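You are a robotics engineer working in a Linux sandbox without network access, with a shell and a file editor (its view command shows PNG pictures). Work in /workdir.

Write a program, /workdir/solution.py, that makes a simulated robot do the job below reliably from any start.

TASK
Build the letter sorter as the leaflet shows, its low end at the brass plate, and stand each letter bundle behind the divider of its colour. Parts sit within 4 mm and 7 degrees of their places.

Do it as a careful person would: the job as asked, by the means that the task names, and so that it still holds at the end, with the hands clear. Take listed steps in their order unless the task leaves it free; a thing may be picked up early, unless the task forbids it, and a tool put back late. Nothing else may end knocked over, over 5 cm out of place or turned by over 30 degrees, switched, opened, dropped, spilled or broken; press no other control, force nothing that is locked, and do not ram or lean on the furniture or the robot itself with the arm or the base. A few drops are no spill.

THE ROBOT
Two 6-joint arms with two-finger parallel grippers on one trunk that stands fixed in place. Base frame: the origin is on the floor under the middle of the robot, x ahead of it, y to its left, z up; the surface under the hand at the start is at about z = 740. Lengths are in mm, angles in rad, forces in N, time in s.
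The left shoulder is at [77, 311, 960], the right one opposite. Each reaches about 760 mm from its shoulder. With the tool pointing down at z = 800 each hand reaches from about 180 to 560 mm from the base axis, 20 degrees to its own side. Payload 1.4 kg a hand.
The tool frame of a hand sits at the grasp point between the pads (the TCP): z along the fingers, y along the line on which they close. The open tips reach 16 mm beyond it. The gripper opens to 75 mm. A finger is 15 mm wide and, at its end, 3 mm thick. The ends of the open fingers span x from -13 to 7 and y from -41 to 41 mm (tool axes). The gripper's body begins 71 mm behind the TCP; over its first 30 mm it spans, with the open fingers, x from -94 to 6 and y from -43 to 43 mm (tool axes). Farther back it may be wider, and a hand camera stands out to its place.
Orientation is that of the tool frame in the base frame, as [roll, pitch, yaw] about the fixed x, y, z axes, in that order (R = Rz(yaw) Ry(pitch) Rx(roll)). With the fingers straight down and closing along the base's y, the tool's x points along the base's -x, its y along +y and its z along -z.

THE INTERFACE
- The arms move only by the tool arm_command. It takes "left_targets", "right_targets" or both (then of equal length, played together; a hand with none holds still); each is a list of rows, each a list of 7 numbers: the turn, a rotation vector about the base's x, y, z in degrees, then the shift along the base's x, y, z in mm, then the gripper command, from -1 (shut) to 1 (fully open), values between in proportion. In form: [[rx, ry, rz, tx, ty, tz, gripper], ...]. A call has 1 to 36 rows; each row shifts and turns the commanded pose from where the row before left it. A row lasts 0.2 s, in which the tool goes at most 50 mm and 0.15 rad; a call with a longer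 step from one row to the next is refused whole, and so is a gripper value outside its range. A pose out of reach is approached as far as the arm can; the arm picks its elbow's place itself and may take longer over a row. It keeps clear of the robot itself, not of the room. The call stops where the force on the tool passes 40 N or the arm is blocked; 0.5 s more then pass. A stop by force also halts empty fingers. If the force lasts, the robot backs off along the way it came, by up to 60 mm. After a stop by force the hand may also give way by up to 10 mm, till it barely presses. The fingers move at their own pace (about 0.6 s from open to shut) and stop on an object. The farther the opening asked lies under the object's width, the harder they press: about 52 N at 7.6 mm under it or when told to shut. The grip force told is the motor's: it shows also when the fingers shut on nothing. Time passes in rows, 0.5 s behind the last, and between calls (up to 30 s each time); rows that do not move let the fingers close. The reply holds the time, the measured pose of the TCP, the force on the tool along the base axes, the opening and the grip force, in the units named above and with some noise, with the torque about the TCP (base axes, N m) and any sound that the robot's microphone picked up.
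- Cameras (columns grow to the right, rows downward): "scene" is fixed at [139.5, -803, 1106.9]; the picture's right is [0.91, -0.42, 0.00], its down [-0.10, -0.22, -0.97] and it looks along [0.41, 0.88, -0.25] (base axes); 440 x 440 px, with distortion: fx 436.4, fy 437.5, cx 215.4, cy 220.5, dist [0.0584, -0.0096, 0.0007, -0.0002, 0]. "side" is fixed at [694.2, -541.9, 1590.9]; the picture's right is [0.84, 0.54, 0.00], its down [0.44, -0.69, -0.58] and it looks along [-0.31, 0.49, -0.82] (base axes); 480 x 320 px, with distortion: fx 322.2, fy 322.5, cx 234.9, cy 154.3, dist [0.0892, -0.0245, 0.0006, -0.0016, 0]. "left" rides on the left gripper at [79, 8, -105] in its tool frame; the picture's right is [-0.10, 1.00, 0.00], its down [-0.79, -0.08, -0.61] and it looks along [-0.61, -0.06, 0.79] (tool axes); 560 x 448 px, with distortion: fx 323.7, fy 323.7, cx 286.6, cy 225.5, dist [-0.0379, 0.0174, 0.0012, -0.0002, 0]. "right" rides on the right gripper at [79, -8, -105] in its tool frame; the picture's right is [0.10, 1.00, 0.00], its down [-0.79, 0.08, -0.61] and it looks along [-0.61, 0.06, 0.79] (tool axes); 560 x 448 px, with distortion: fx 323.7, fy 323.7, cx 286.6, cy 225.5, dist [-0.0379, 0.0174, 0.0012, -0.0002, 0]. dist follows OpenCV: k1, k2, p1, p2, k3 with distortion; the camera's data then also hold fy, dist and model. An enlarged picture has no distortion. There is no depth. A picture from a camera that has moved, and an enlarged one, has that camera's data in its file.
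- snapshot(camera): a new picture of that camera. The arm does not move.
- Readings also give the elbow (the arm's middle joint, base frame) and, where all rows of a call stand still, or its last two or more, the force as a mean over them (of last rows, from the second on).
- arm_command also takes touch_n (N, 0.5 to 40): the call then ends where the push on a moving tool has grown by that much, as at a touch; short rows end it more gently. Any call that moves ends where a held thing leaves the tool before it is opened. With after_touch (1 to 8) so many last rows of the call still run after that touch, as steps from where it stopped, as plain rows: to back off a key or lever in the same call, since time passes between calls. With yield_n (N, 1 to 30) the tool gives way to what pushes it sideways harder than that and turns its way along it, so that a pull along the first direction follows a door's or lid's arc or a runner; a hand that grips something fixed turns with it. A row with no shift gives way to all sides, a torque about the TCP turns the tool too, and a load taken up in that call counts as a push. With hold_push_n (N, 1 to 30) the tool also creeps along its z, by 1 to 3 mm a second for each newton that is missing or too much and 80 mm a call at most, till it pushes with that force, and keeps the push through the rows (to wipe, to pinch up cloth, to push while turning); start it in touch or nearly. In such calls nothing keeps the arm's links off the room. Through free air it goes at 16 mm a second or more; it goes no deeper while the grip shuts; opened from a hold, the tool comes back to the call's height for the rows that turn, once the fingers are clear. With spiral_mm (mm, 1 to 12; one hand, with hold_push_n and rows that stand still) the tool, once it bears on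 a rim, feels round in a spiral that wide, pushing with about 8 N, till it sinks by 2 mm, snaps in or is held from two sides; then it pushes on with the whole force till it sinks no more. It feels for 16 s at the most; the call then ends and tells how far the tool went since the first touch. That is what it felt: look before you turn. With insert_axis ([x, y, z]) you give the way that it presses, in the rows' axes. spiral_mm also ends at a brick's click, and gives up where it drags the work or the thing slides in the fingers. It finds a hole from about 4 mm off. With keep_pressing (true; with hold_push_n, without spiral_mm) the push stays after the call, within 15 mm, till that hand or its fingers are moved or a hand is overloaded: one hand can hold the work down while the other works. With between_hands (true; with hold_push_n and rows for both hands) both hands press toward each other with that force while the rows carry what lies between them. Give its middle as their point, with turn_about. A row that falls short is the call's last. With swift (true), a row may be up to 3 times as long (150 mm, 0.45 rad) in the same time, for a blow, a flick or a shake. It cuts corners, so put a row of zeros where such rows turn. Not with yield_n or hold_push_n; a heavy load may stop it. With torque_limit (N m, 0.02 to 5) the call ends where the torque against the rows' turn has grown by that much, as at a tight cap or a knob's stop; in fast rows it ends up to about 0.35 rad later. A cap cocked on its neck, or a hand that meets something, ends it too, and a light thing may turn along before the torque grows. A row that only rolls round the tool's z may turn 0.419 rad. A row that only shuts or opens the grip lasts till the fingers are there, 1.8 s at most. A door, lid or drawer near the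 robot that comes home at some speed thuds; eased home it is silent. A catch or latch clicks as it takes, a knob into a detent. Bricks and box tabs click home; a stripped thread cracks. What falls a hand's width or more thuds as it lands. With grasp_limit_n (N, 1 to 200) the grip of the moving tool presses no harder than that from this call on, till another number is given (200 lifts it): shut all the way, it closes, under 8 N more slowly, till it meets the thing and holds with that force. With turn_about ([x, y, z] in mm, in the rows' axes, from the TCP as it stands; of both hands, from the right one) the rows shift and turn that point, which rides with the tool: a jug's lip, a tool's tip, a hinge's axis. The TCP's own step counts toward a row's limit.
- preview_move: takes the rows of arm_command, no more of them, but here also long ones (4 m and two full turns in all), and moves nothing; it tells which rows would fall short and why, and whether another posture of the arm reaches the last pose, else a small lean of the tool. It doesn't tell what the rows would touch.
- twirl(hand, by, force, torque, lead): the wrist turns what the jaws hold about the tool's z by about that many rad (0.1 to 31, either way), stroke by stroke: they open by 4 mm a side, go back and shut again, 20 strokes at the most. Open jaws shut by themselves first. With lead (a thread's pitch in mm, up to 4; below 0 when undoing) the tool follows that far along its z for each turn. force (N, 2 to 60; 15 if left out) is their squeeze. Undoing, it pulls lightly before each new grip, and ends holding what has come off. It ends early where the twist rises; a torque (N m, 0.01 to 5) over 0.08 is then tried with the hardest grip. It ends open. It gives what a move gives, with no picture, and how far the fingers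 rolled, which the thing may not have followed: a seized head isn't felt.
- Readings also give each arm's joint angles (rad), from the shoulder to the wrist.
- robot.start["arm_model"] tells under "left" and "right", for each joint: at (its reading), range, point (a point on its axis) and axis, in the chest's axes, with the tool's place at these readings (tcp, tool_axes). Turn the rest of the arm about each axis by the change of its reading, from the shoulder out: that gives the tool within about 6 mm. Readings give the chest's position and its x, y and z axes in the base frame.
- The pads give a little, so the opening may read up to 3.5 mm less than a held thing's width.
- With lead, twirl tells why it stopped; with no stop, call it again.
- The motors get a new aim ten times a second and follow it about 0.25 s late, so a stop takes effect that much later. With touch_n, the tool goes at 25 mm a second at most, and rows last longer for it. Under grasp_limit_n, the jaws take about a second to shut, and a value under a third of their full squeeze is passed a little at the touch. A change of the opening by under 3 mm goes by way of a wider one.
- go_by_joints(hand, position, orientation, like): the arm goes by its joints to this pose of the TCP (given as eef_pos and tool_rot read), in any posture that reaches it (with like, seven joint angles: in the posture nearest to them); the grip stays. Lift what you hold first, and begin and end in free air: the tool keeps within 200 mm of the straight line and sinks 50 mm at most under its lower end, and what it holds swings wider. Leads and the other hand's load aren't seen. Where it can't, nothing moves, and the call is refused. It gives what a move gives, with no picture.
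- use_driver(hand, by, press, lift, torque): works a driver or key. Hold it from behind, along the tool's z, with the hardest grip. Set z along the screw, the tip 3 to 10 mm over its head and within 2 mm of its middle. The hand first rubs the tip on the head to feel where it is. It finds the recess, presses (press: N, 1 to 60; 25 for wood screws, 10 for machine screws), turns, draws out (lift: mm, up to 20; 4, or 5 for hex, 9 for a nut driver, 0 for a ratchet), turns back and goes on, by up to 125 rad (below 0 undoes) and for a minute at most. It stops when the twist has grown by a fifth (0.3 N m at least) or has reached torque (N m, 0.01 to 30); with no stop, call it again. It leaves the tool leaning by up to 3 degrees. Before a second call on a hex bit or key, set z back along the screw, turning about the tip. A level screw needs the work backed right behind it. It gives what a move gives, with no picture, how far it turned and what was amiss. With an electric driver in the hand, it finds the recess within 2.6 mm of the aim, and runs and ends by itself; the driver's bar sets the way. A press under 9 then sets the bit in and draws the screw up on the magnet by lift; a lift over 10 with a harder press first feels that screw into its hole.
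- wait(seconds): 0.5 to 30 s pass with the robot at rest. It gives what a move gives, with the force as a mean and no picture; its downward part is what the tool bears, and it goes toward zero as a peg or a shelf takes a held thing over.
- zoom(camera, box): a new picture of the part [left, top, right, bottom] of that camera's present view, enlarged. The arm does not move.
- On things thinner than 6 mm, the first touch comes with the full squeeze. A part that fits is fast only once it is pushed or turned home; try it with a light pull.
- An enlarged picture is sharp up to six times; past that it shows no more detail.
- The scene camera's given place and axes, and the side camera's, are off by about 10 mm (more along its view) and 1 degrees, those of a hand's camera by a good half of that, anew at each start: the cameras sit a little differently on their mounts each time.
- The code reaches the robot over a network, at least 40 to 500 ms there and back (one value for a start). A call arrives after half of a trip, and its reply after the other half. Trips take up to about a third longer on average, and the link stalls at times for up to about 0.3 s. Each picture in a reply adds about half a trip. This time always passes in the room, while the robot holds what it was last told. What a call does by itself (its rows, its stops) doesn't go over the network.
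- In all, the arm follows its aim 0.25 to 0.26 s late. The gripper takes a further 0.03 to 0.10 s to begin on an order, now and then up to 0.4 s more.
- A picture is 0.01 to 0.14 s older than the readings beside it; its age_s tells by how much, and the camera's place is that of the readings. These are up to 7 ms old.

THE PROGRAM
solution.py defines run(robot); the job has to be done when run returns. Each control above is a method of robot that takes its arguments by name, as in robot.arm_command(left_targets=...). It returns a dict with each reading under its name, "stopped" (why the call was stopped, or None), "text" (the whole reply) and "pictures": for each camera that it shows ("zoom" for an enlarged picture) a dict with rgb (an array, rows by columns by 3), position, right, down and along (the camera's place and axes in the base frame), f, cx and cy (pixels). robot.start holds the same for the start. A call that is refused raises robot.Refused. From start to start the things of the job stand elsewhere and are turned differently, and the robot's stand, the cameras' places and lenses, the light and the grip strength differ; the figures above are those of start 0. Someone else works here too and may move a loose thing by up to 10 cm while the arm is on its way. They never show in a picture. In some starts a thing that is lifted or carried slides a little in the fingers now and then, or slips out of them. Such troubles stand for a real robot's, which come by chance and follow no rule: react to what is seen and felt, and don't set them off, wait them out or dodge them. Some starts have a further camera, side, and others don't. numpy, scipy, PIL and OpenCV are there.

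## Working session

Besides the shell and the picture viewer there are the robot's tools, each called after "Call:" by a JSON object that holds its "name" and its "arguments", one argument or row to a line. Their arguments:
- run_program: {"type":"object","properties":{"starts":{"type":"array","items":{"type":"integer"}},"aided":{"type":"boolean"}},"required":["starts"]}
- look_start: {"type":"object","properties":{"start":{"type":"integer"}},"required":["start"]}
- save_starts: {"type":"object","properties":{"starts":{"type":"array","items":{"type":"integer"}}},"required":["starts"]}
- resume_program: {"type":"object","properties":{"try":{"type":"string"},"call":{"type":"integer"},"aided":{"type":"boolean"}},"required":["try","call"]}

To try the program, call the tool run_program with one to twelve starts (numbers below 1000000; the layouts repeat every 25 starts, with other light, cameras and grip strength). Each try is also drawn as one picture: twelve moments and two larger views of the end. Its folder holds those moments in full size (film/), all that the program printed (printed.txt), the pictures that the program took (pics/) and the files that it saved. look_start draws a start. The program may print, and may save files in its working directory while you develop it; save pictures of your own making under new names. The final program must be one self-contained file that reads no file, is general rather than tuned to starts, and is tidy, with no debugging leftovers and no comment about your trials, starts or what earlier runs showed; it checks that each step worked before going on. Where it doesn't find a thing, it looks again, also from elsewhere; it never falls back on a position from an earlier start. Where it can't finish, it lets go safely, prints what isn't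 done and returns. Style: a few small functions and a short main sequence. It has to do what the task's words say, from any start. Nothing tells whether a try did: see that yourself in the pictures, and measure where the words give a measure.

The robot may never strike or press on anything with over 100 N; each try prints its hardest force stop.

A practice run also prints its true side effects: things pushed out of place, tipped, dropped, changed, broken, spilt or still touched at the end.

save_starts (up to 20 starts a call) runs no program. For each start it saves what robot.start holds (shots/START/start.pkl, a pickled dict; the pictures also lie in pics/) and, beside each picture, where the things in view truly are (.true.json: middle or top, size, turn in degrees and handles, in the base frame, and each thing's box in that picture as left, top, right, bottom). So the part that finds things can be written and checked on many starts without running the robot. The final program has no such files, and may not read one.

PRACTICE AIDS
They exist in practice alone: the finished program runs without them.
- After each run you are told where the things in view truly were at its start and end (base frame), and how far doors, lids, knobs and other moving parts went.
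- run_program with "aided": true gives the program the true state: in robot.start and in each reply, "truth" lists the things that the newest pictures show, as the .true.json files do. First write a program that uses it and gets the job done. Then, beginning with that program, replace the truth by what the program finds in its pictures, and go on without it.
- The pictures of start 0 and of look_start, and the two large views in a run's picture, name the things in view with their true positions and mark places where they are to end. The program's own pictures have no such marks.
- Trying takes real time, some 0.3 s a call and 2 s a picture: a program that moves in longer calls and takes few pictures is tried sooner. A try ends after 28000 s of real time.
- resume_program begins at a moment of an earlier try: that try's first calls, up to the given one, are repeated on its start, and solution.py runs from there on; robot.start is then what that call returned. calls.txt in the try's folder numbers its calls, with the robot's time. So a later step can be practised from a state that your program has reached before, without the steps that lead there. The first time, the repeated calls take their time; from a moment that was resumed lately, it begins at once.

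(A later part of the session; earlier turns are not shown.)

```bash
cd /workdir && ls . dev src runs | head -150 && wc -l src/*.py && cat src/a_geom.py src/c_hand.py src/d_scene.py
```

```text
.:
__pycache__
dev
pics
runs
shots
solution.py
src
start0

dev:
a.png
b.png
build.sh
cols.npy
common.py
dbg.py
dummy.py
e1.py
e2.py
e3.py
e4.py
e5.py
ed.py
fake.py
kin_test.py
lib0.py
m_scene0.png
m_scene1.png
m_side0.png
m_side1.png
mkres.py
mont.py
ov.py
p1.txt
p2.txt
p_0.txt
p_12.txt
p_18.txt
p_6.txt
r1.py
r2.py
r3.py
r4.py
r5.py
r6.py
r7.py
r8.py
rect.py
res.py
src_013
store.pkl
study.py
t1.py
t10.py
t11.py
t2.py
t3.py
t4.py
t5.py
t6.py
t7.py
t8.py
t9.py
truth.txt
vt.py

runs:
003_start6
004_start10
005_start10
006_start10
007_start10
008_start17
009_start0
009_start1
009_start10
009_start11
009_start2
009_start3
009_start4
009_start5
009_start6
009_start7
009_start8
009_start9
010_start0
011_start0
012_start0
012_start1
012_start3
012_start4
013_start0
013_start1
013_start2
013_start23
013_start3
013_start4
014_start0
014_start1
014_start12
014_start2
015_start1
016_start1
017_start1
018_start1

src:
a_geom.py
b_vision.py
c_hand.py
d_scene.py
e_see.py
f_plan.py
g_job.py
  231 src/a_geom.py
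  184 src/b_vision.py
  162 src/c_hand.py
   75 src/d_scene.py
  204 src/e_see.py
  130 src/f_plan.py
  209 src/g_job.py
 1195 total
import re
from contextlib import suppress
from types import SimpleNamespace

import cv2
import numpy as np
from scipy.spatial.transform import Rotation

inv, norm = np.linalg.inv, np.linalg.norm
X, Y, Z = np.eye(3)
FLAT = np.array([0, 0, 1, 1, 1, 0])  # the part of a step that keeps a thing on the table


# ---------------------------------------------------------------- poses (4 x 4, mm and degrees)

def pose(place=(0, 0, 0), turn=(0, 0, 0)):
    T = np.eye(4)
    T[:3, :3] = Rotation.from_rotvec(turn, degrees=True).as_matrix()
    T[:3, 3] = place
    return T


def stepped(T, step):
    """T turned about its own origin by step[:3] and shifted by step[3:], both in the base's axes."""
    S = pose(turn=step[:3]) @ T
    S[..., :3, 3] = T[..., :3, 3] + step[3:]
    return S


def step_to(A, B):
    """The step that takes pose A to pose B."""
    return np.r_[Rotation.from_matrix(B[:3, :3] @ A[:3, :3].T).as_rotvec(degrees=True), B[:3, 3] - A[:3, 3]]


def near(A, B, distance, angle):
    step = step_to(A, B)
    return norm(step[3:]) < distance and norm(step[:3]) < angle


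def shifted(T, by):
    return pose(by) @ T


def apply(T, points):
    return np.asarray(points, float) @ T[:3, :3].T + T[:3, 3]


def bearing(v):
    return np.degrees(np.arctan2(v[1], v[0]))


def on_table(x, y, yaw):
    return pose((x, y, TABLE), Z * yaw)


def unit(v):
    return v / np.maximum(norm(v, axis=-1, keepdims=True), 1e-9)


# ---------------------------------------------------------------- the things and their shapes

TABLE = 740
GROOVE_FLOOR, SLOT_FLOOR = 10, 8  # in the plinth and in the holders
# log(red / green), log(blue / green), and the tolerance of each
TINTS = {'table': (-.14, .15, .06, .06), 'wood': (.26, -.33, .09, .14), 'rail': (.25, -.34, .11, .15),
         'red': (.66, -.13, .2, .14), 'green': (-.39, -.33, .15, .12), 'yellow': (.11, -.68, .08, .19),
         'blue': (-.24, .29, .13, .14), 'black': (0, .08, .13, .13), 'paper': (.01, -.07, .09, .1),
         'finger': (0, 0, .3, .35)}
STUFF = list(TINTS)
TABLE_COLOUR = 130 * np.exp([TINTS['table'][0], 0, TINTS['table'][1]])
SLOT_X, STEP_Z = np.arange(-80, 81, 40), np.arange(42, 99, 14)  # a rail's slots, and the height of the step before each
BAND = 40  # half the width of a bundle's coloured band
BOARD_SLOTS, BOARD_KIT = np.arange(-3, 4) * 37, ['yellow', 'blue', 'black', 'green', 'red']  # the rails follow
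LETTER_SLOTS, LETTER_KIT = np.arange(-1.5, 2) * 58, ['yellow', 'blue', 'green', 'red']
LEAFLET = ['green', 'yellow', 'red', 'blue', 'black']  # the dividers, from the low end up
DIVIDER_ORDER, BUNDLE_ORDER = ['black', 'blue', 'red', 'green', 'yellow'], ['red', 'blue', 'green', 'yellow']


class Shape:
    """A solid as boxes (to hide or hit things), coloured spots (to find it) and edge samples (to fit it).

    A spot is a point, its normal and its stuff. A sample is a point, a direction, the normals and the stuffs of its
    faces a and b, whether it shows between them, and its length. Seen from outside, a lies left of the direction.
    """

    def __init__(self):
        self.boxes, self.spots, self.samples = np.zeros((0, 2, 3)), np.zeros((0, 7)), np.zeros((0, 16))

    def box(self, low, high, stuff=None):
        low, high = np.sort([low, high], axis=0)
        self.boxes = np.r_[self.boxes, [[low, high]]]
        for normal in (X, -X, Y, -Y, Z) if stuff else ():
            self.patch(np.where(normal > 0, high, low), np.where(normal < 0, low, high), normal, stuff)

    def patch(self, low, high, normal, stuff, pitch=18):
        counts = np.round(np.subtract(high, low) / pitch).astype(int) + np.equal(low, high)
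        points = low + np.subtract(high, low) * (np.indices(counts).reshape(3, -1).T + .5) / np.maximum(counts, 1)
        self.spots = np.r_[self.spots, np.c_[points, np.tile([*normal, STUFF.index(stuff)], (len(points), 1))]]

    def edge(self, p, q, a, b, stuff, other=None, crease=True, pitch=4):
        """An edge between faces with the normals a and b; with other, a border of paint on one face."""
        p, q = np.array(p, float), np.array(q, float)
        if np.cross(a, b) @ (q - p) < -1e-6:
            p, q = q, p
        count = max(2, round(norm(q - p) / pitch))
        rest = np.r_[unit(q - p), a, b, STUFF.index(stuff), STUFF.index(other or stuff), crease, min(4, norm(q - p) / count)]
        points = p + np.outer((np.arange(count) + .5) / count, q - p)
        self.samples = np.r_[self.samples, np.c_[points, np.tile(rest, (count, 1))]]

    def prism(self, outline, half, stuff):
        """A board of thickness 2 * half with an anticlockwise outline in x and z."""
        points = np.array([(x, 0, z) for x, z in outline], float)
        sides = np.roll(points, -1, axis=0) - points
        normals = unit(np.cross(Y, sides))
        for i, (p, side, out) in enumerate(zip(points, sides, normals)):
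            if norm(side) > 7:
                for sign in (-1, 1):
                    self.edge(p + sign * half * Y, p + side + sign * half * Y, out, sign * Y, stuff)
            if np.cross(sides[i - 1], side) @ Y < 0:
                self.edge(p - half * Y, p + half * Y, normals[i - 1], out, stuff, crease=normals[i - 1] @ out < .1)


def base_shape(length, width, height, slots, halves, slot_length, across):
    """A wooden base with chamfered slots, of the given half widths and distances from its middle along the axis across."""
    shape, corner, top = Shape(), np.array([length / 2, width / 2, 0]), height * Z
    shape.box(-corner, corner + top - 2 * Z, 'wood')
    for out in (X, Y, -X, -Y):
        along = np.cross(Z, out)
        p, q = (out - along) * corner, (out + along) * corner
        shape.edge(p + top, q + top, out, Z, 'wood')
        shape.edge(q, q + top, out, along, 'wood')
        shape.patch(*np.sort([p + 12 * out, q + 12 * out], axis=0), Z, 'table', pitch=9)
    reach = np.cross(across, Z) * slot_length / 2
    for at, slot_half in zip(slots, halves):
        for sign in (-1, 1):
            lip = (at + sign * slot_half) * across + top - 1.5 * Z
            shape.edge(lip - reach, lip + reach, unit(Z - sign * across), -sign * across, 'wood', pitch=8)
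            end = at * across + sign * reach + top
            shape.edge(end - across * slot_half, end + across * slot_half, Z, -sign * unit(reach), 'wood')
    return shape


def rail_shape():
    """A rail with its low end at -x."""
    shape = Shape()
    outline = [(-94, 2), (-92, 0), (92, 0), (94, 2)]
    ends = np.r_[-94, np.c_[SLOT_X - 2.6, SLOT_X + 2.6].ravel(), 94].reshape(6, 2)
    for i in range(5, -1, -1):
        (left, right), top = ends[i], STEP_Z[min(i, 4)]
        outline += [(right, top - 2), (right - 2, top), (left + 2, top), (left, top - 2)]
        shape.box((left, -3, 0), (right, 3, top), 'rail')
        if i:
            outline += [(left, STEP_Z[i - 1] - 14), (left - 5.2, STEP_Z[i - 1] - 14)]
            shape.box((left - 7, -3, 0), (left + 2, 3, STEP_Z[i - 1] - 14))
    shape.prism(outline, 3, 'rail')
    return shape


def divider_shape(colour):
    shape = Shape()
    notch = [(-6.6, 0), (-3.6, 3), (-3.6, 12), (3.6, 12), (3.6, 3), (6.6, 0)]
    corner = [(70 + 10 * np.cos(a), 82 + 10 * np.sin(a)) for a in np.linspace(0, np.pi / 2, 5)]
    outline = [(-80, 3), (-77, 0)] + [(x + at, z) for at in (-50, 50) for x, z in notch] + [(77, 0), (80, 3)]
    shape.prism(outline + corner + [(-x, z) for x, z in corner[::-1]], 2, colour)
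    shape.box((-80, -2, 0), (80, 2, 92), colour)
    if colour != 'black':
        shape.spots[(abs(shape.spots[:, 0]) < 40) & (shape.spots[:, 2] > 68), 6] = STUFF.index('paper')
        for sign in (-1, 1):
            label = [(sign * x, -2 * sign, z) for x, z in ((-40, 68), (40, 68), (40, 86), (-40, 86))]
            for i in range(4):
                shape.edge(label[i - 1], label[i], -sign * Y, -sign * Y, 'paper', colour)
    return shape


def bundle_shape(colour):
    shape = Shape()
    shape.prism([(-70, 0), (70, 0), (70, 90), (-70, 90)], 11, 'paper')
    shape.box((-70, -11, 0), (70, 11, 90), 'paper')
    shape.samples[abs(shape.samples[:, 0]) < BAND, 12:14] = STUFF.index(colour)
    shape.spots[abs(shape.spots[:, 0]) < BAND, 6] = STUFF.index(colour)
    for sign in (-1, 1):
        loop = [(sign * BAND, sign * y, z) for y, z in ((-11, 0), (-11, 90), (11, 90), (11, 0))]
        for i, out in enumerate((-sign * Y, Z, sign * Y)):
            shape.edge(loop[i], loop[i + 1], out, out, colour, 'paper')
    return shape


def hand_shape(opening):
    """Fingers, body and wrist in the tool frame."""
    shape = Shape()
    for sign in (-1, 1):
        for tip, root, back, thick in ((16, 7, -14, 3.6), (7, 0, -19, 5), (0, -14, -29, 8), (-14, -22, -35, 10.5),
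                                       (-22, -30, -41, 13.5), (-30, -36, -46, 16), (-36, -58, -70, 25)):
            shape.box((back, sign * (opening / 2 - 1), root), (9, sign * (opening / 2 + thick), tip))
    shape.box((-94, -50, -101), (6, 50, -58))
    shape.box((-78, -34, -275), (-10, 34, -101))
    return shape


def finger_outlines():
    """The outlines of the open fingers as their hand's camera sees them, in the tool frame."""
    shape, toward = Shape(), unit(X - Z)
    outline = np.array([(8, 57.5, -46.5), (8, 44.1, -14.5), (8, 41.5, .5), (8, 38.5, 14.5), (8, 37.5, 14.5),
                        (-5.5, 37.5, 14.5), (-21.1, 37.5, -5.5), (-34.6, 37.5, -26.5)])
    for line in (outline[::-1], outline * (1, -1, 1)):
        for p, q in zip(line, line[1:]):
            shape.edge(p, q, toward, -toward, 'finger')
    return shape


def pierced(eye, points, solids):
    """Which of the points are hidden from the eye by the solids, a list of (shape, pose)."""
    hidden = np.zeros(len(points), bool)
    for shape, T in solids:
        start = apply(inv(T), eye)
        ray = apply(inv(T), points)[:, None] - start
        ray[abs(ray) < 1e-6] = 1e-6
        low, high = (shape.boxes[:, 0] + .4 - start) / ray, (shape.boxes[:, 1] - .4 - start) / ray
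        enter, leave = np.minimum(low, high).max(-1), np.maximum(low, high).min(-1)
        hidden |= ((enter < leave) & (enter > 0) & (enter < 1)).any(-1)
    return hidden


def clearance(points, solids):
    """The distance of each point from the solids, below zero inside."""
    gap = np.inf
    for shape, T in solids:
        local = apply(inv(T), points)[..., None, :]
        outside = np.maximum(shape.boxes[:, 0] - local, local - shape.boxes[:, 1])
        gap = np.minimum(gap, (norm(np.maximum(outside, 0), axis=-1) + np.minimum(outside.max(-1), 0)).min(-1))
    return gap


# ---------------------------------------------------------------- the hands

DOWN = pose(turn=180 * Y)  # fingers down, camera toward the robot
UPPER_ARM, FOREARM = 264, 252.2
HAND_CORNERS = np.array([(x, y, z) for x, z in ((0, 16), (-94, -58), (95, -90)) for y in (-40, 40)])


class Trouble(Exception):
    """A step has not worked."""


def posture(shoulder, T):
    """How far (mm) tool poses lie within an arm's reach, and the swing and the roll (degrees) that they take."""
    wrist = T[..., :3, 3] + T[..., :3, :3] @ (-44, 0, -166.3) - shoulder
    swing = np.arctan2(wrist[..., 1], wrist[..., 0])
    cos, sin = np.cos(swing)[..., None], np.sin(swing)[..., None]
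    x, y, up = (T[..., i, :3] * (-1, 1, -1) for i in range(3))
    ahead, aside = cos * x + sin * y, cos * y - sin * x
    pitch, roll = np.arctan2(ahead[..., 2], up[..., 2]), np.arctan2(aside[..., 0], aside[..., 1])
    out, high = norm(wrist[..., :2], axis=-1) + 74 * np.sin(pitch) - 20, wrist[..., 2] + 74 * np.cos(pitch)
    span = np.hypot(out, high)
    elbow = np.arccos(np.clip((span ** 2 - UPPER_ARM ** 2 - FOREARM ** 2) / (2 * UPPER_ARM * FOREARM), -1, 1))
    lift = np.arctan2(out, high) - np.arctan2(FOREARM * np.sin(elbow), UPPER_ARM + FOREARM * np.cos(elbow))
    bend = pitch + 2.9 - lift - elbow
    margins = [511 - span, span - 200, out - 60, 200 * (1.46 - abs(bend))]
    return np.min(margins, axis=0), np.degrees(swing), np.degrees(roll)


class Hand:
    """One arm. Its tool is told to be at aim and read to be at read; the pictures show it at T."""

    def __init__(self, robot, name):
        self.robot, self.name, self.side = robot, name, 1 if name == 'left' else -1
        self.shoulder = np.array([60, 300 * self.side, 960])
        self.error, self.balance, self.opening = np.zeros(6), np.ones(3), 75
        self.part = self.hold = None  # what it carries, and that thing's pose in the tool frame
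        self.note(robot.start)
        self.aim, self.lens = self.read, robot.start['pictures'][name]
        self.given_mount = self.mount = inv(self.read) @ camera_pose(self.lens)

    @property
    def T(self):
        return stepped(self.read, self.error)

    def note(self, reply):
        self.read = pose(reply[f'{self.name}_eef_pos'])
        self.read[:3, :3] = Rotation.from_euler('xyz', reply[f'{self.name}_tool_rot']).as_matrix()
        self.width, self.force = reply[f'{self.name}_gripper_width'], reply[f'{self.name}_ft_force']
        self.shape = hand_shape(self.width)
        self.carry_along()

    def seen_from(self, view):
        self.error = step_to(self.read, view.T @ inv(self.mount))
        self.carry_along()

    def carry_along(self):
        if self.part:
            self.part.T = self.T @ self.hold

    def posture(self, T):
        return posture(self.shoulder, stepped(T, -self.error))

    def reach(self, T):
        margin, _, roll = self.posture(T)
        return np.minimum(margin, 7 * (113 - abs(roll)))

    def outline(self):
        """The points of the tool frame that may hang lowest."""
        return np.r_[HAND_CORNERS, apply(self.hold, self.part.corners)] if self.part else HAND_CORNERS

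    def eased(self, T, margin=0):
        """T, leaned out or in about the foot of what it carries as far as it takes to bring it into reach."""
        foot, outline = apply(T, self.hold[:3, 3] if self.part else 16 * Z), self.outline()
        axis, floor = unit(np.cross(foot - self.shoulder, Z)), apply(T, outline)[:, 2].min()
        trials = []
        for lean in sorted(np.r_[-20:6:.5, 6:60:2], key=abs):
            leaned = pose(foot, axis * lean) @ shifted(T, -foot)
            trials.append(shifted(leaned, Z * (floor - apply(leaned, outline)[:, 2].min())))
            if self.posture(trials[-1])[0] > margin:
                break
        return trials[self.posture(np.array(trials))[0].argmax()]

    def command(self, steps):
        rows = [[*map(float, step), self.opening / 37.5 - 1] for step in steps]
        reply = self.robot.arm_command(**{f'{self.name}_targets': rows})
        self.note(reply)
        if reply['stopped']:
            self.aim = self.read
            raise Trouble(f'the {self.name} hand was {reply["stopped"].split(";")[0]}')
        short = re.search(rf'{self.name} hand out of reach.*?row (\d+)', reply['text'])
        for step in steps[:short and int(short[1])]:
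            self.aim = stepped(self.aim, step)
        if short:
            self.relax(pace=30)
            raise Trouble(f'the {self.name} arm has come to the end of its reach')

    def follow(self, poses, pace):
        """Moves by the steps from one pose to the next, at pace (mm a row)."""
        steps = []
        for step in map(step_to, [self.T] + poses, poses):
            count = int(np.ceil(max(norm(step[3:]), 4 * norm(step[:3]), .1) / pace))
            steps += [step / count] * count
        for chunk in np.array_split(steps + [np.zeros(6)], len(steps) // 36 + 1):
            self.command(chunk)

    def relax(self, pace=8):
        """Takes the aim back to where the tool is, so that the soft joints no longer pull."""
        self.follow([stepped(self.T, step_to(self.aim, self.read))], pace)

    def go(self, *goals, pace=10):
        """Moves straight from one goal to the next."""
        path = []
        for start, goal in zip((self.T,) + goals, goals):
            step = step_to(start, goal)
            path += [stepped(start, step * share) for share in np.linspace(0, 1, 2 + int(norm(step[3:]) / 20))[1:]]
        self.follow([self.eased(T) for T in path], pace)

    def raised(self, T, height):
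        return shifted(T, Z * max(0, height - apply(T, self.outline())[:, 2].min()))

    def travel(self, goal, height):
        """Moves up, and across to above the goal, with everything that it carries above height."""
        start, shift = self.T, (goal - self.T)[:3, 3]
        rise = self.raised(start, height)[2, 3] - start[2, 3]
        path = [shifted(start, Z * up) for up in np.linspace(0, rise, 1 + int(np.ceil(rise / 20)))]
        turn = Z * (sum(self.posture(goal)[1:]) - sum(self.posture(start)[1:]))
        rest = own_step(stepped(start, np.r_[turn, 0, 0, 0]), goal)[:3]
        for share in np.linspace(0, 1, 2 + int(max(norm(shift), 4 * norm(turn), 4 * norm(rest)) / 26)):
            path.append(self.raised(stepped(start @ pose(turn=rest * share), np.r_[turn, shift] * share), height))
        path = [self.eased(T, margin=min(index, 8)) for index, T in enumerate(path)]
        self.follow(path, pace=30)
        if not near(self.T, path[-1], 20, 6):
            self.relax()
            raise Trouble(f'the {self.name} hand has been held up on its way')
        self.aim = self.read

    def grip(self, opening):
        """Opens or shuts the fingers and returns how wide they then stand."""
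        self.opening = opening
        self.command(np.zeros((3, 6)))
        return self.width

    def look(self, focus=None):
        """A view through the hand's camera, enlarged on the points in focus."""
        whole = View(self.lens, self.T @ self.mount)
        box = np.array([(0, 0), whole.size])
        if focus is not None:
            pixels = whole.project(focus)
            box = np.clip([pixels.min(0) - 15, pixels.max(0) + 15], [[0], [80]], whole.size - [[80], [0]])
        picture = self.robot.zoom(camera=self.name, box=box.ravel().tolist())['pictures']['zoom']
        self.read = camera_pose(picture) @ inv(self.given_mount)
        return View(picture, self.T @ self.mount, self.balance, [(self.shape, inv(self.mount))])

    def aimed(self, eye, target):
        """The tool pose with the camera at eye that shows the target in the open, beyond the fingertips."""
        along = unit(np.subtract(target, eye))
        right = unit(np.cross(Z, along))
        camera = pose(eye)
        camera[:3, :3] = np.c_[right, np.cross(along, right), along]
        return camera @ pose(turn=-17 * X) @ inv(self.mount)


# ---------------------------------------------------------------- the scene

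# For each kind of thing: how far under its top it is gripped, how wide the fingers stand around it when they take it
# and when they let go, and the heights above its place at which it is lined up, each with the miss that is allowed.
KINDS = {'rail': (32, 24, 18, ((45, 4), (20, 1.4))), 'divider': (32, 22, 16, ((65, 4), (45, 1.4))),
         'bundle': (14, 40, 28, ((80, 2.5), (14, 1.5))), 'plinth': (-4, 52, 50, ()), 'holder': (0, 0, 0, ())}


class Thing:
    """A base, or a part that stands in a base at the pose seat and belongs at the pose place on the plinth."""

    def __init__(self, name, shape, base=None, seat=np.eye(4), place=None):
        self.name, self.shape, self.base, self.seat, self.place = name, shape, base, seat, place
        self.T, self.dragged, self.kind = on_table(5000, 0, 0) @ seat, np.zeros(3), name.split()[-1]
        self.share = 0  # of its edges, in the last view that it was fitted to
        self.depth, self.wide, self.release, self.hovers = KINDS[self.kind]
        low, high = shape.boxes[:, 0].min(0), shape.boxes[:, 1].max(0)
        self.size, self.corners = high - low, low + (high - low) * np.indices((2, 2, 2)).reshape(3, -1).T

    def opening(self):
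        """How wide the fingers stand as they come down around it."""
        return self.release if self.base and self.base.kind == 'plinth' else self.wide


def solids_of(things):
    return [(thing.shape, thing.T) for thing in things]


class Scene:
    """The hands, the three bases, and the parts in the order in which they are put in."""

    def __init__(self, robot):
        self.hands = [Hand(robot, 'left'), Hand(robot, 'right')]
        self.plinth = Thing('plinth', base_shape(190, 212, 24, (-50, 50), [3.6] * 2, 189.2, X))
        boards = Thing('board holder', base_shape(206, 255.4, 22, BOARD_SLOTS, [2.8] * 5 + [3.7] * 2, 191, Y))
        letters = Thing('letter holder', base_shape(164, 224, 26, LETTER_SLOTS, [12.6] * 4, 147, Y))
        self.holders, self.bases, self.parts = [boards, letters], [boards, letters, self.plinth], []
        self.front = self.arranged = None  # the table's near edge, and where the plinth was last found to stand well
        self.troubles, self.random = 0, np.random.default_rng(0)
        for name, slot, side in (('first rail', 6, -1), ('second rail', 5, 1)):
            seat, place = pose((0, BOARD_SLOTS[slot], SLOT_FLOOR)), pose((50 * side, 0, GROOVE_FLOOR), 90 * Z)
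            self.parts.append(Thing(name, rail_shape(), boards, seat, place))
        for colour in DIVIDER_ORDER:
            i, seat = LEAFLET.index(colour), pose((0, BOARD_SLOTS[BOARD_KIT.index(colour)], SLOT_FLOOR))
            place = pose((0, SLOT_X[i], GROOVE_FLOOR + STEP_Z[i] - 26))
            self.parts.append(Thing(f'{colour} divider', divider_shape(colour), boards, seat, place))
        for colour in BUNDLE_ORDER:
            i, seat = LEAFLET.index(colour), pose((0, LETTER_SLOTS[LETTER_KIT.index(colour)], SLOT_FLOOR))
            place = pose((0, SLOT_X[i] + 20, GROOVE_FLOOR + STEP_Z[i + 1]))
            self.parts.append(Thing(f'{colour} bundle', bundle_shape(colour), letters, seat, place))
        self.things = self.bases + self.parts

    def group(self, base):
        return [base] + [part for part in self.parts if part.base is base]

    def move(self, base, T):
        change = T @ inv(base.T)
        for thing in self.group(base):
            thing.T = change @ thing.T

    def headroom(self):
        """A height above which nothing is in the way."""
        return 30 + max(part.T[2, 3] + part.size[2] for part in self.parts if part.base)

    def shuffled(self, cost, spread):
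        """Costs of choices, with some chance in them for each trouble in a row, so that a retry goes another way."""
        return cost + self.troubles * spread * self.random.random(len(cost))

    def hand_for(self, part):
        return self.hands[part.kind == 'bundle']

    def other(self, hand):
        return self.hands[hand is self.hands[0]]
```

```bash
cd /workdir && cat src/f_plan.py
```

```text
# ---------------------------------------------------------------- choosing grips and places

AMPLE = 20  # mm of reach in hand beyond which more is of no use


def grips_on(thing):
    """Tool poses in a thing's frame, each with its awkwardness. The plinth is held by the strip beside a groove."""
    if thing.kind == 'plinth':
        spots = [pose((side * 77.6, along, 28), 90 * Z) for side in (-1, 1) for along in (-65, 0, 65)]
    elif thing.kind == 'rail':
        spots = [pose((x + 20, 0, max(38, top - thing.depth))) for x, top in zip(SLOT_X, STEP_Z[1:])]
    else:
        spots = [pose((x, 0, thing.size[2] - thing.depth)) for x in range(-66, 67, 22) if abs(x) < thing.size[0] / 2 - 12]
    leans = range(-40, 51, 10) if thing.base else (0,)
    return [(spot @ pose(turn=way * Z) @ DOWN @ pose(turn=-lean * Y), abs(lean) / 8 + norm(spot[:2, 3]) / 25)
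            for spot in spots for way in (0, 180) for lean in leans]


def room_for_hand(tools, opening, solids):
    """Whether the hand touches none of the solids, at each of the tool poses."""
    points = np.concatenate([apply(T, shape.samples[::2, :3]) for shape, T in solids])
    points, hand = points[points[:, 2] > TABLE + 30], hand_shape(opening)
    hand.box((10, -25, -125), (100, 25, -88))  # the camera on its bracket
    return np.array([clearance(points[norm(points - T[:3, 3], axis=1) < 170], [(hand, T)]).min(initial=9) > 1.2
                     for T in tools])


def ways_to_put(scene, part):
    """The grips on a part that leave room at both ends, the poses on the plinth that they lead to, their cost."""
    index, plinth = scene.parts.index(part), scene.plinth
    grips, cost = (np.array(column) for column in zip(*grips_on(part)))
    built = [(other.shape, plinth.T @ other.place) for other in scene.parts[:index]]
    waiting = solids_of(scene.parts[index + 1:])
    free, ways = room_for_hand(part.T @ grips, part.opening(), built + waiting + solids_of([part])), []
    for place in [part.place] + [part.place @ pose(turn=180 * Z)] * (part.kind != 'rail'):
        fits = free & room_for_hand(plinth.T @ place @ grips, part.release, built + waiting + solids_of([plinth]))
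        ways += [(grip, place, awkward) for grip, awkward in zip(grips[fits], cost[fits])]
    if not ways:
        raise Trouble(f'there is no room to grip the {part.name}')
    return [np.array(column) for column in zip(*ways)]


def spare_reach(hand, *tools):
    """The least reach in hand at the tool poses and a little above them; a lack of it counts threefold."""
    margins = [hand.reach(shifted(T, up * Z)) for T in tools for up in (0, 40)]
    least = np.min(np.broadcast_arrays(*margins), axis=0)
    return np.minimum(least, AMPLE) + 2 * np.minimum(least, 0)


def can_slide(scene, base, step):
    """Whether a base stays on the table and off the others when it is slid by the step."""
    rim = base.shape.samples[::3, :3] * (1, 1, 0) + 10 * Z
    others = solids_of(other for other in scene.bases if other is not base)
    path = np.array([apply(stepped(base.T, step * share), rim) for share in np.linspace(0, 1, 8)])
    gaps = clearance(path, others).min(1)
    return path[-1, :, 0].min() > min(scene.front - 10, path[0, :, 0].min()) and gaps.min() >= min(10, gaps[0] - 1)


def best_slide(scene, base, turns, xs, merit):
    """The slide of a base that is worth the most, by the merit of the changes of pose; None if it best stays."""
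    steps = np.array([(0, 0, turn, x, y, 0) for turn in turns for x in xs for y in range(-45, 46, 15)])
    steps = steps[[not step.any() or can_slide(scene, base, step) for step in steps]]
    changes = np.array([stepped(base.T, step) @ inv(base.T) for step in steps])
    effort = norm(steps * (0, 0, 5, 1, 2, 0), axis=1)
    best = np.argmin(effort / 25 + 5 * (effort > 0) - merit(changes[:, None]))
    return steps[best] if effort[best] else None


def plinth_slide(scene):
    """The slide that brings the places of all parts that are still to be put in into reach."""
    def merit(changes):
        total = sum(spare_reach(hand, changes[:, 0] @ scene.plinth.T @ hand.part.place @ inv(hand.hold))
                    for hand in scene.hands if hand.part)
        for part in scene.parts:
            if part.base in scene.holders:
                grips, places, cost = ways_to_put(scene, part)
                drawn_near = shifted(part.T, -X * max(0, part.T[0, 3] - 480))
                reach = spare_reach(scene.hand_for(part), drawn_near @ grips, changes @ scene.plinth.T @ places @ grips)
                total += (reach - cost / 4).max(1)
        return total / len(scene.group(scene.plinth))
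    return best_slide(scene, scene.plinth, range(-30, 31, 10), range(-220, 61, 10), merit)


def holder_slide(scene, part):
    """The slide of its holder that brings a part into reach; for the last part, that takes the holder back."""
    hand, holder, (grips, places, cost) = scene.hand_for(part), part.base, ways_to_put(scene, part)

    def merit(changes):
        if scene.group(holder) == [holder, part]:
            astray = holder.dragged + (changes[:, 0] @ holder.T - holder.T)[:, :3, 3]
            return -norm(astray, axis=1) * (norm(holder.dragged) > 25)
        return (spare_reach(hand, changes @ part.T @ grips, scene.plinth.T @ places @ grips) - cost / 4).max(1)
    return best_slide(scene, holder, [0], range(-220, 221, 10), merit)


def best_way(scene, part):
    """The grip on a part, and the pose on the plinth that it then gets."""
    grips, places, cost = ways_to_put(scene, part)
    reach = spare_reach(scene.hand_for(part), part.T @ grips, scene.plinth.T @ places @ grips)
    best = np.argmax(reach - scene.shuffled(cost, 2))
    return grips[best], places[best]


def best_handle(scene, base, step):
    """The hand, the thing and the grip by which a base is slid: its nearest part, or else the bare plinth itself."""
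    thing = min(scene.group(base)[1:] or [base], key=lambda part: part.T[0, 3] + 1000 * (part.kind == 'bundle'))
    grips, cost = (np.array(column) for column in zip(*grips_on(thing)))
    start, end = thing.T @ grips, stepped(base.T, step) @ inv(base.T) @ thing.T @ grips
    bystanders = [base] + [part for part in scene.parts if part.base is not base]
    for tools, things in ((start, scene.parts), (end, bystanders)):
        cost += 100 * ~room_for_hand(tools, thing.opening() + 4, solids_of(things))
    hands, cost = scene.hands if base is scene.plinth else [scene.hand_for(thing)], scene.shuffled(cost, 2)
    merits = np.array([spare_reach(hand, start, end) - cost - abs(start[:, 1, 3] - hand.shoulder[1]) / 100
                       - 1000 * bool(hand.part) for hand in hands])
    which, best = np.unravel_index(merits.argmax(), merits.shape)
    return hands[which], thing, grips[best]


def lookout(hand, scene, place, tool):
    """A pose from which the hand's camera sees a part at its place at a slant, well away from the tool that holds it."""
    target = apply(place, 50 * Z)
    eyes = np.mgrid[120:461:30, 220:491:30, 1020:1101:40].reshape(3, -1).T * (1, hand.side, 1)
    poses = np.array([hand.aimed(eye, target) for eye in eyes])
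    slant = np.degrees(np.arccos(abs(unit((eyes - target)[:, :2]) @ place[:2, 1])))
    room = np.array([norm((apply(T, HAND_CORNERS) - tool[:3, 3])[:, :2], axis=1).min() for T in poses])
    cost = abs(slant - 45) + norm(eyes - target, axis=1) / 8 + norm(poses[:, :3, 3] - hand.T[:3, 3], axis=1) / 30
    cost += np.maximum(0, 190 - room) + 20 * np.maximum(0, 10 - hand.reach(poses))
    return poses[np.argmin(scene.shuffled(cost, 30))]
```

```bash
cd /workdir && cat src/g_job.py
```

```text
# ---------------------------------------------------------------- handling things

def home_in(hand, goal, look, tolerance):
    """Moves to the pose that goal() gives and looks, until the fingertips or the foot of the part are there.

    It always arrives from above, so that the joints' friction acts as it will on the way down.
    """
    for attempt in range(7):
        hand.go(shifted(goal(), max(10, (hand.T - goal())[2, 3]) * Z), goal(), pace=15)
        look()
        points = apply(hand.hold, hand.part.corners[::2]) if hand.part else [(-15, 0, 16), (15, 0, 16)]
        off = apply(hand.T, points) - apply(hand.eased(goal()), points)
        if norm(off * (1, 1, .4), axis=1).max() < tolerance + attempt / 8:
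            return
    raise Trouble(f'the {hand.name} hand does not settle where it should')


def approach(hand, scene, thing, grip):
    hand.opening = thing.opening()
    hand.travel(thing.T @ grip, scene.headroom())


def take(hand, scene, thing, grip):
    """From above a thing, closes the hand on it at the grip. Returns the thing's pose in the tool frame."""
    base, width = thing.base or thing, thing.size[1] if thing.base else 42.4

    def look():
        sight(hand, scene, base)
        if thing.share < .45:
            raise Lost(base)

    sight(hand, scene, base)
    clear = thing.size[2] - grip[2, 3] + 28
    for up in [clear] + [20] * int(clear > 65):
        home_in(hand, lambda: shifted(thing.T @ grip, up * Z), look, min(2.5, (hand.opening - width) / 6))
    hand.go(thing.T @ grip, pace=8)
    off = own_step(thing.T @ grip, hand.T) * (0, 1, 0, 1, 0, 1)
    if abs(hand.grip(0) + 1 - width) > 2.8 or abs(off[5]) > 12:
        let_go(hand, thing)
        raise Trouble(f'the grip on the {thing.name} has failed')
    return inv(grip @ pose(off[3:], off[:3]))


def let_go(hand, thing):
    """Opens the hand and draws it up."""
    hand.part = None
    hand.grip(thing.release)
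    hand.go(shifted(hand.T, (thing.depth + 40) * Z))


def drag(hand, scene, base, goal):
    """Takes the base that the hand has hold of to the goal, in short pulls between which the hand eases its weight off."""
    start, target, hold = hand.T, goal @ inv(base.T) @ hand.T, inv(hand.T) @ base.T
    for _ in range(int(norm(step_to(start, target)[3:]) / 25) + 8):
        step = step_to(hand.T, target)
        length = norm(step[2:5] * (2, 1, 1))
        if length < 5:
            return
        step[2:5] *= min(1, 25 / length)
        step[5] = min(0, step[5]) + max(0, hand.force[2]) / 3
        hand.follow([stepped(hand.T, step)], pace=6)
        scene.move(base, stepped(start, step_to(start, hand.T) * FLAT) @ hold)


def slide(scene, base, step):
    """Drags a base over the table by the step, and looks where it has got to."""
    hand, thing, grip = best_handle(scene, base, step)
    if base is scene.plinth:
        stand_back(scene.other(hand), scene, 2)
    approach(hand, scene, thing, grip)
    take(hand, scene, thing, grip)
    start = base.T
    with suppress(Trouble):
        drag(hand, scene, base, stepped(start, step))
    hand.relax()
    let_go(hand, thing)
    try:
        sight(hand, scene, base)
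    except Lost:
        find_again(scene, base)
    base.dragged += (base.T - start)[:3, 3]


def close_up(observer, scene, part):
    """A fitted view of the plinth, enlarged on it and on the part."""
    focus = np.concatenate([apply(thing.T, thing.corners) for thing in (scene.plinth, part)])
    return sight(observer, scene, scene.plinth, focus)


def watch(hand, scene):
    """Measures the part in the hand against the plinth, with the other hand's camera and with the hand's own."""
    part, plinth, observer = hand.part, scene.plinth, scene.other(hand)
    side = close_up(observer, scene, part)
    belief = (part, part.T, (3, 4, 3, 12, 12, 12), None)
    if best_fit(side, [part], scene.things + [hand], belief, (6, 4), (18, 6, 4), (50, 12, 4)) < .45:
        raise Trouble(f'the {part.name} is not seen in the hand')
    own = hand.look()
    own.T = part.T @ inv(hand.hold) @ hand.mount
    beliefs = [(side, side.T, LOOSE_VIEW, None), (own, own.T, LOOSE_VIEW, None),
               (part, inv(hand.mount) @ hand.hold, (.7, 2, .7, 4, 1, 4), own)] + standing(scene, plinth)
    side.riders = side.riders + [(hand.shape, inv(side.T) @ part.T @ inv(hand.hold))]
    fit([side, own], scene.group(plinth) + [part], scene.things, beliefs, (12, 5, 4))
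    hand.hold = inv(own.T @ inv(hand.mount)) @ part.T
    hand.seen_from(own)


def in_place(scene, part, aside, above):
    """Whether the corners of a part's foot lie no farther aside of and above their places, and it stands upright."""
    goal = scene.plinth.T @ part.place
    off = apply(part.T, part.corners[::2]) - apply(goal, part.corners[::2])
    return norm(off[:, :2], axis=1).max() < aside and abs(off[:, 2]).max() < above and near(part.T, goal, 9, 6.5)


def put(hand, scene):
    """Carries the part in the hand to its place on the plinth, seats it and lets go."""
    part, plinth = hand.part, scene.plinth

    def above(up):
        return shifted(plinth.T @ part.place @ inv(hand.hold), up * Z)

    if not near(hand.T, above(25), 15, 15):
        hand.travel(above(0), scene.headroom())
    watch(hand, scene)
    if not near(hand.eased(above(0)), above(0), 60, 12):
        raise Trouble(f'the place of the {part.name} is out of reach')
    for up, tolerance in part.hovers:
        home_in(hand, lambda: above(up), lambda: watch(hand, scene), tolerance)
    hand.go(above(-3), pace=5)
    watch(hand, scene)
    if not in_place(scene, part, 3.2, 7):
        raise Trouble(f'the {part.name} has not gone in')
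    part.base, part.seat = plinth, part.place
    let_go(hand, part)


# ---------------------------------------------------------------- the job

def arrange(scene, part):
    """Slides the plinth and the part's holder as far as it takes to have both in reach."""
    for _ in range(3):
        if scene.arranged is not None and near(scene.arranged, scene.plinth.T, 30, 10):
            break
        if (step := plinth_slide(scene)) is None:
            scene.arranged = scene.plinth.T
        else:
            slide(scene, scene.plinth, step)
    for _ in range(2):
        if part.base not in scene.holders or (step := holder_slide(scene, part)) is None:
            break
        slide(scene, part.base, step)


def build(scene, part):
    """Puts a part in, from its holder or from wherever an earlier attempt has left it, and checks it."""
    hand, plinth = scene.hand_for(part), scene.plinth
    observer = scene.other(hand)
    arrange(scene, part)
    if not hand.part:
        grip, part.place = best_way(scene, part)
        hand.hold = inv(grip)
        approach(hand, scene, part, grip)
    observer.opening, place = 75, plinth.T @ part.place
    observer.travel(lookout(observer, scene, place, place @ inv(hand.hold)), scene.headroom())
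    if not hand.part:
        hand.hold = take(hand, scene, part, grip)
        hand.part, part.base = part, None
        hand.go(shifted(hand.T, 25 * Z), pace=6)
    sight(observer, scene, plinth)
    put(hand, scene)
    close_up(observer, scene, part)
    if part.share < .45 or not in_place(scene, part, 4, 3.5):
        raise Trouble(f'the {part.name} has not stayed in its place')


def recover(scene, trouble):
    """Finds out how things stand after a trouble."""
    for hand in scene.hands:
        if (part := hand.part) and hand.width < 1:
            hand.part, part.base, hand.opening = None, scene.holders[part.kind == 'bundle'], 75
            part.T = part.base.T @ part.seat
            stand_back(hand, scene)
            sight(hand, scene, part.base)
            if part.share < .55:
                raise Trouble('a part has been dropped')
    scene.arranged = None
    if isinstance(trouble, Lost):
        find_again(scene, trouble.base)


def persist(task, scene, *arguments):
    """Does a task, and after a trouble takes stock and tries again."""
    for scene.troubles in range(8):
        try:
            return task(scene, *arguments)
        except Trouble as trouble:
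            print(f'Trying again: {trouble}.')
            recover(scene, trouble)
    raise Trouble('one step fails again and again')


def run(robot):
    scene = Scene(robot)
    persist(survey, scene)
    for part in scene.parts:
        persist(build, scene, part)
    for hand in scene.hands:
        stand_back(hand, scene)
```

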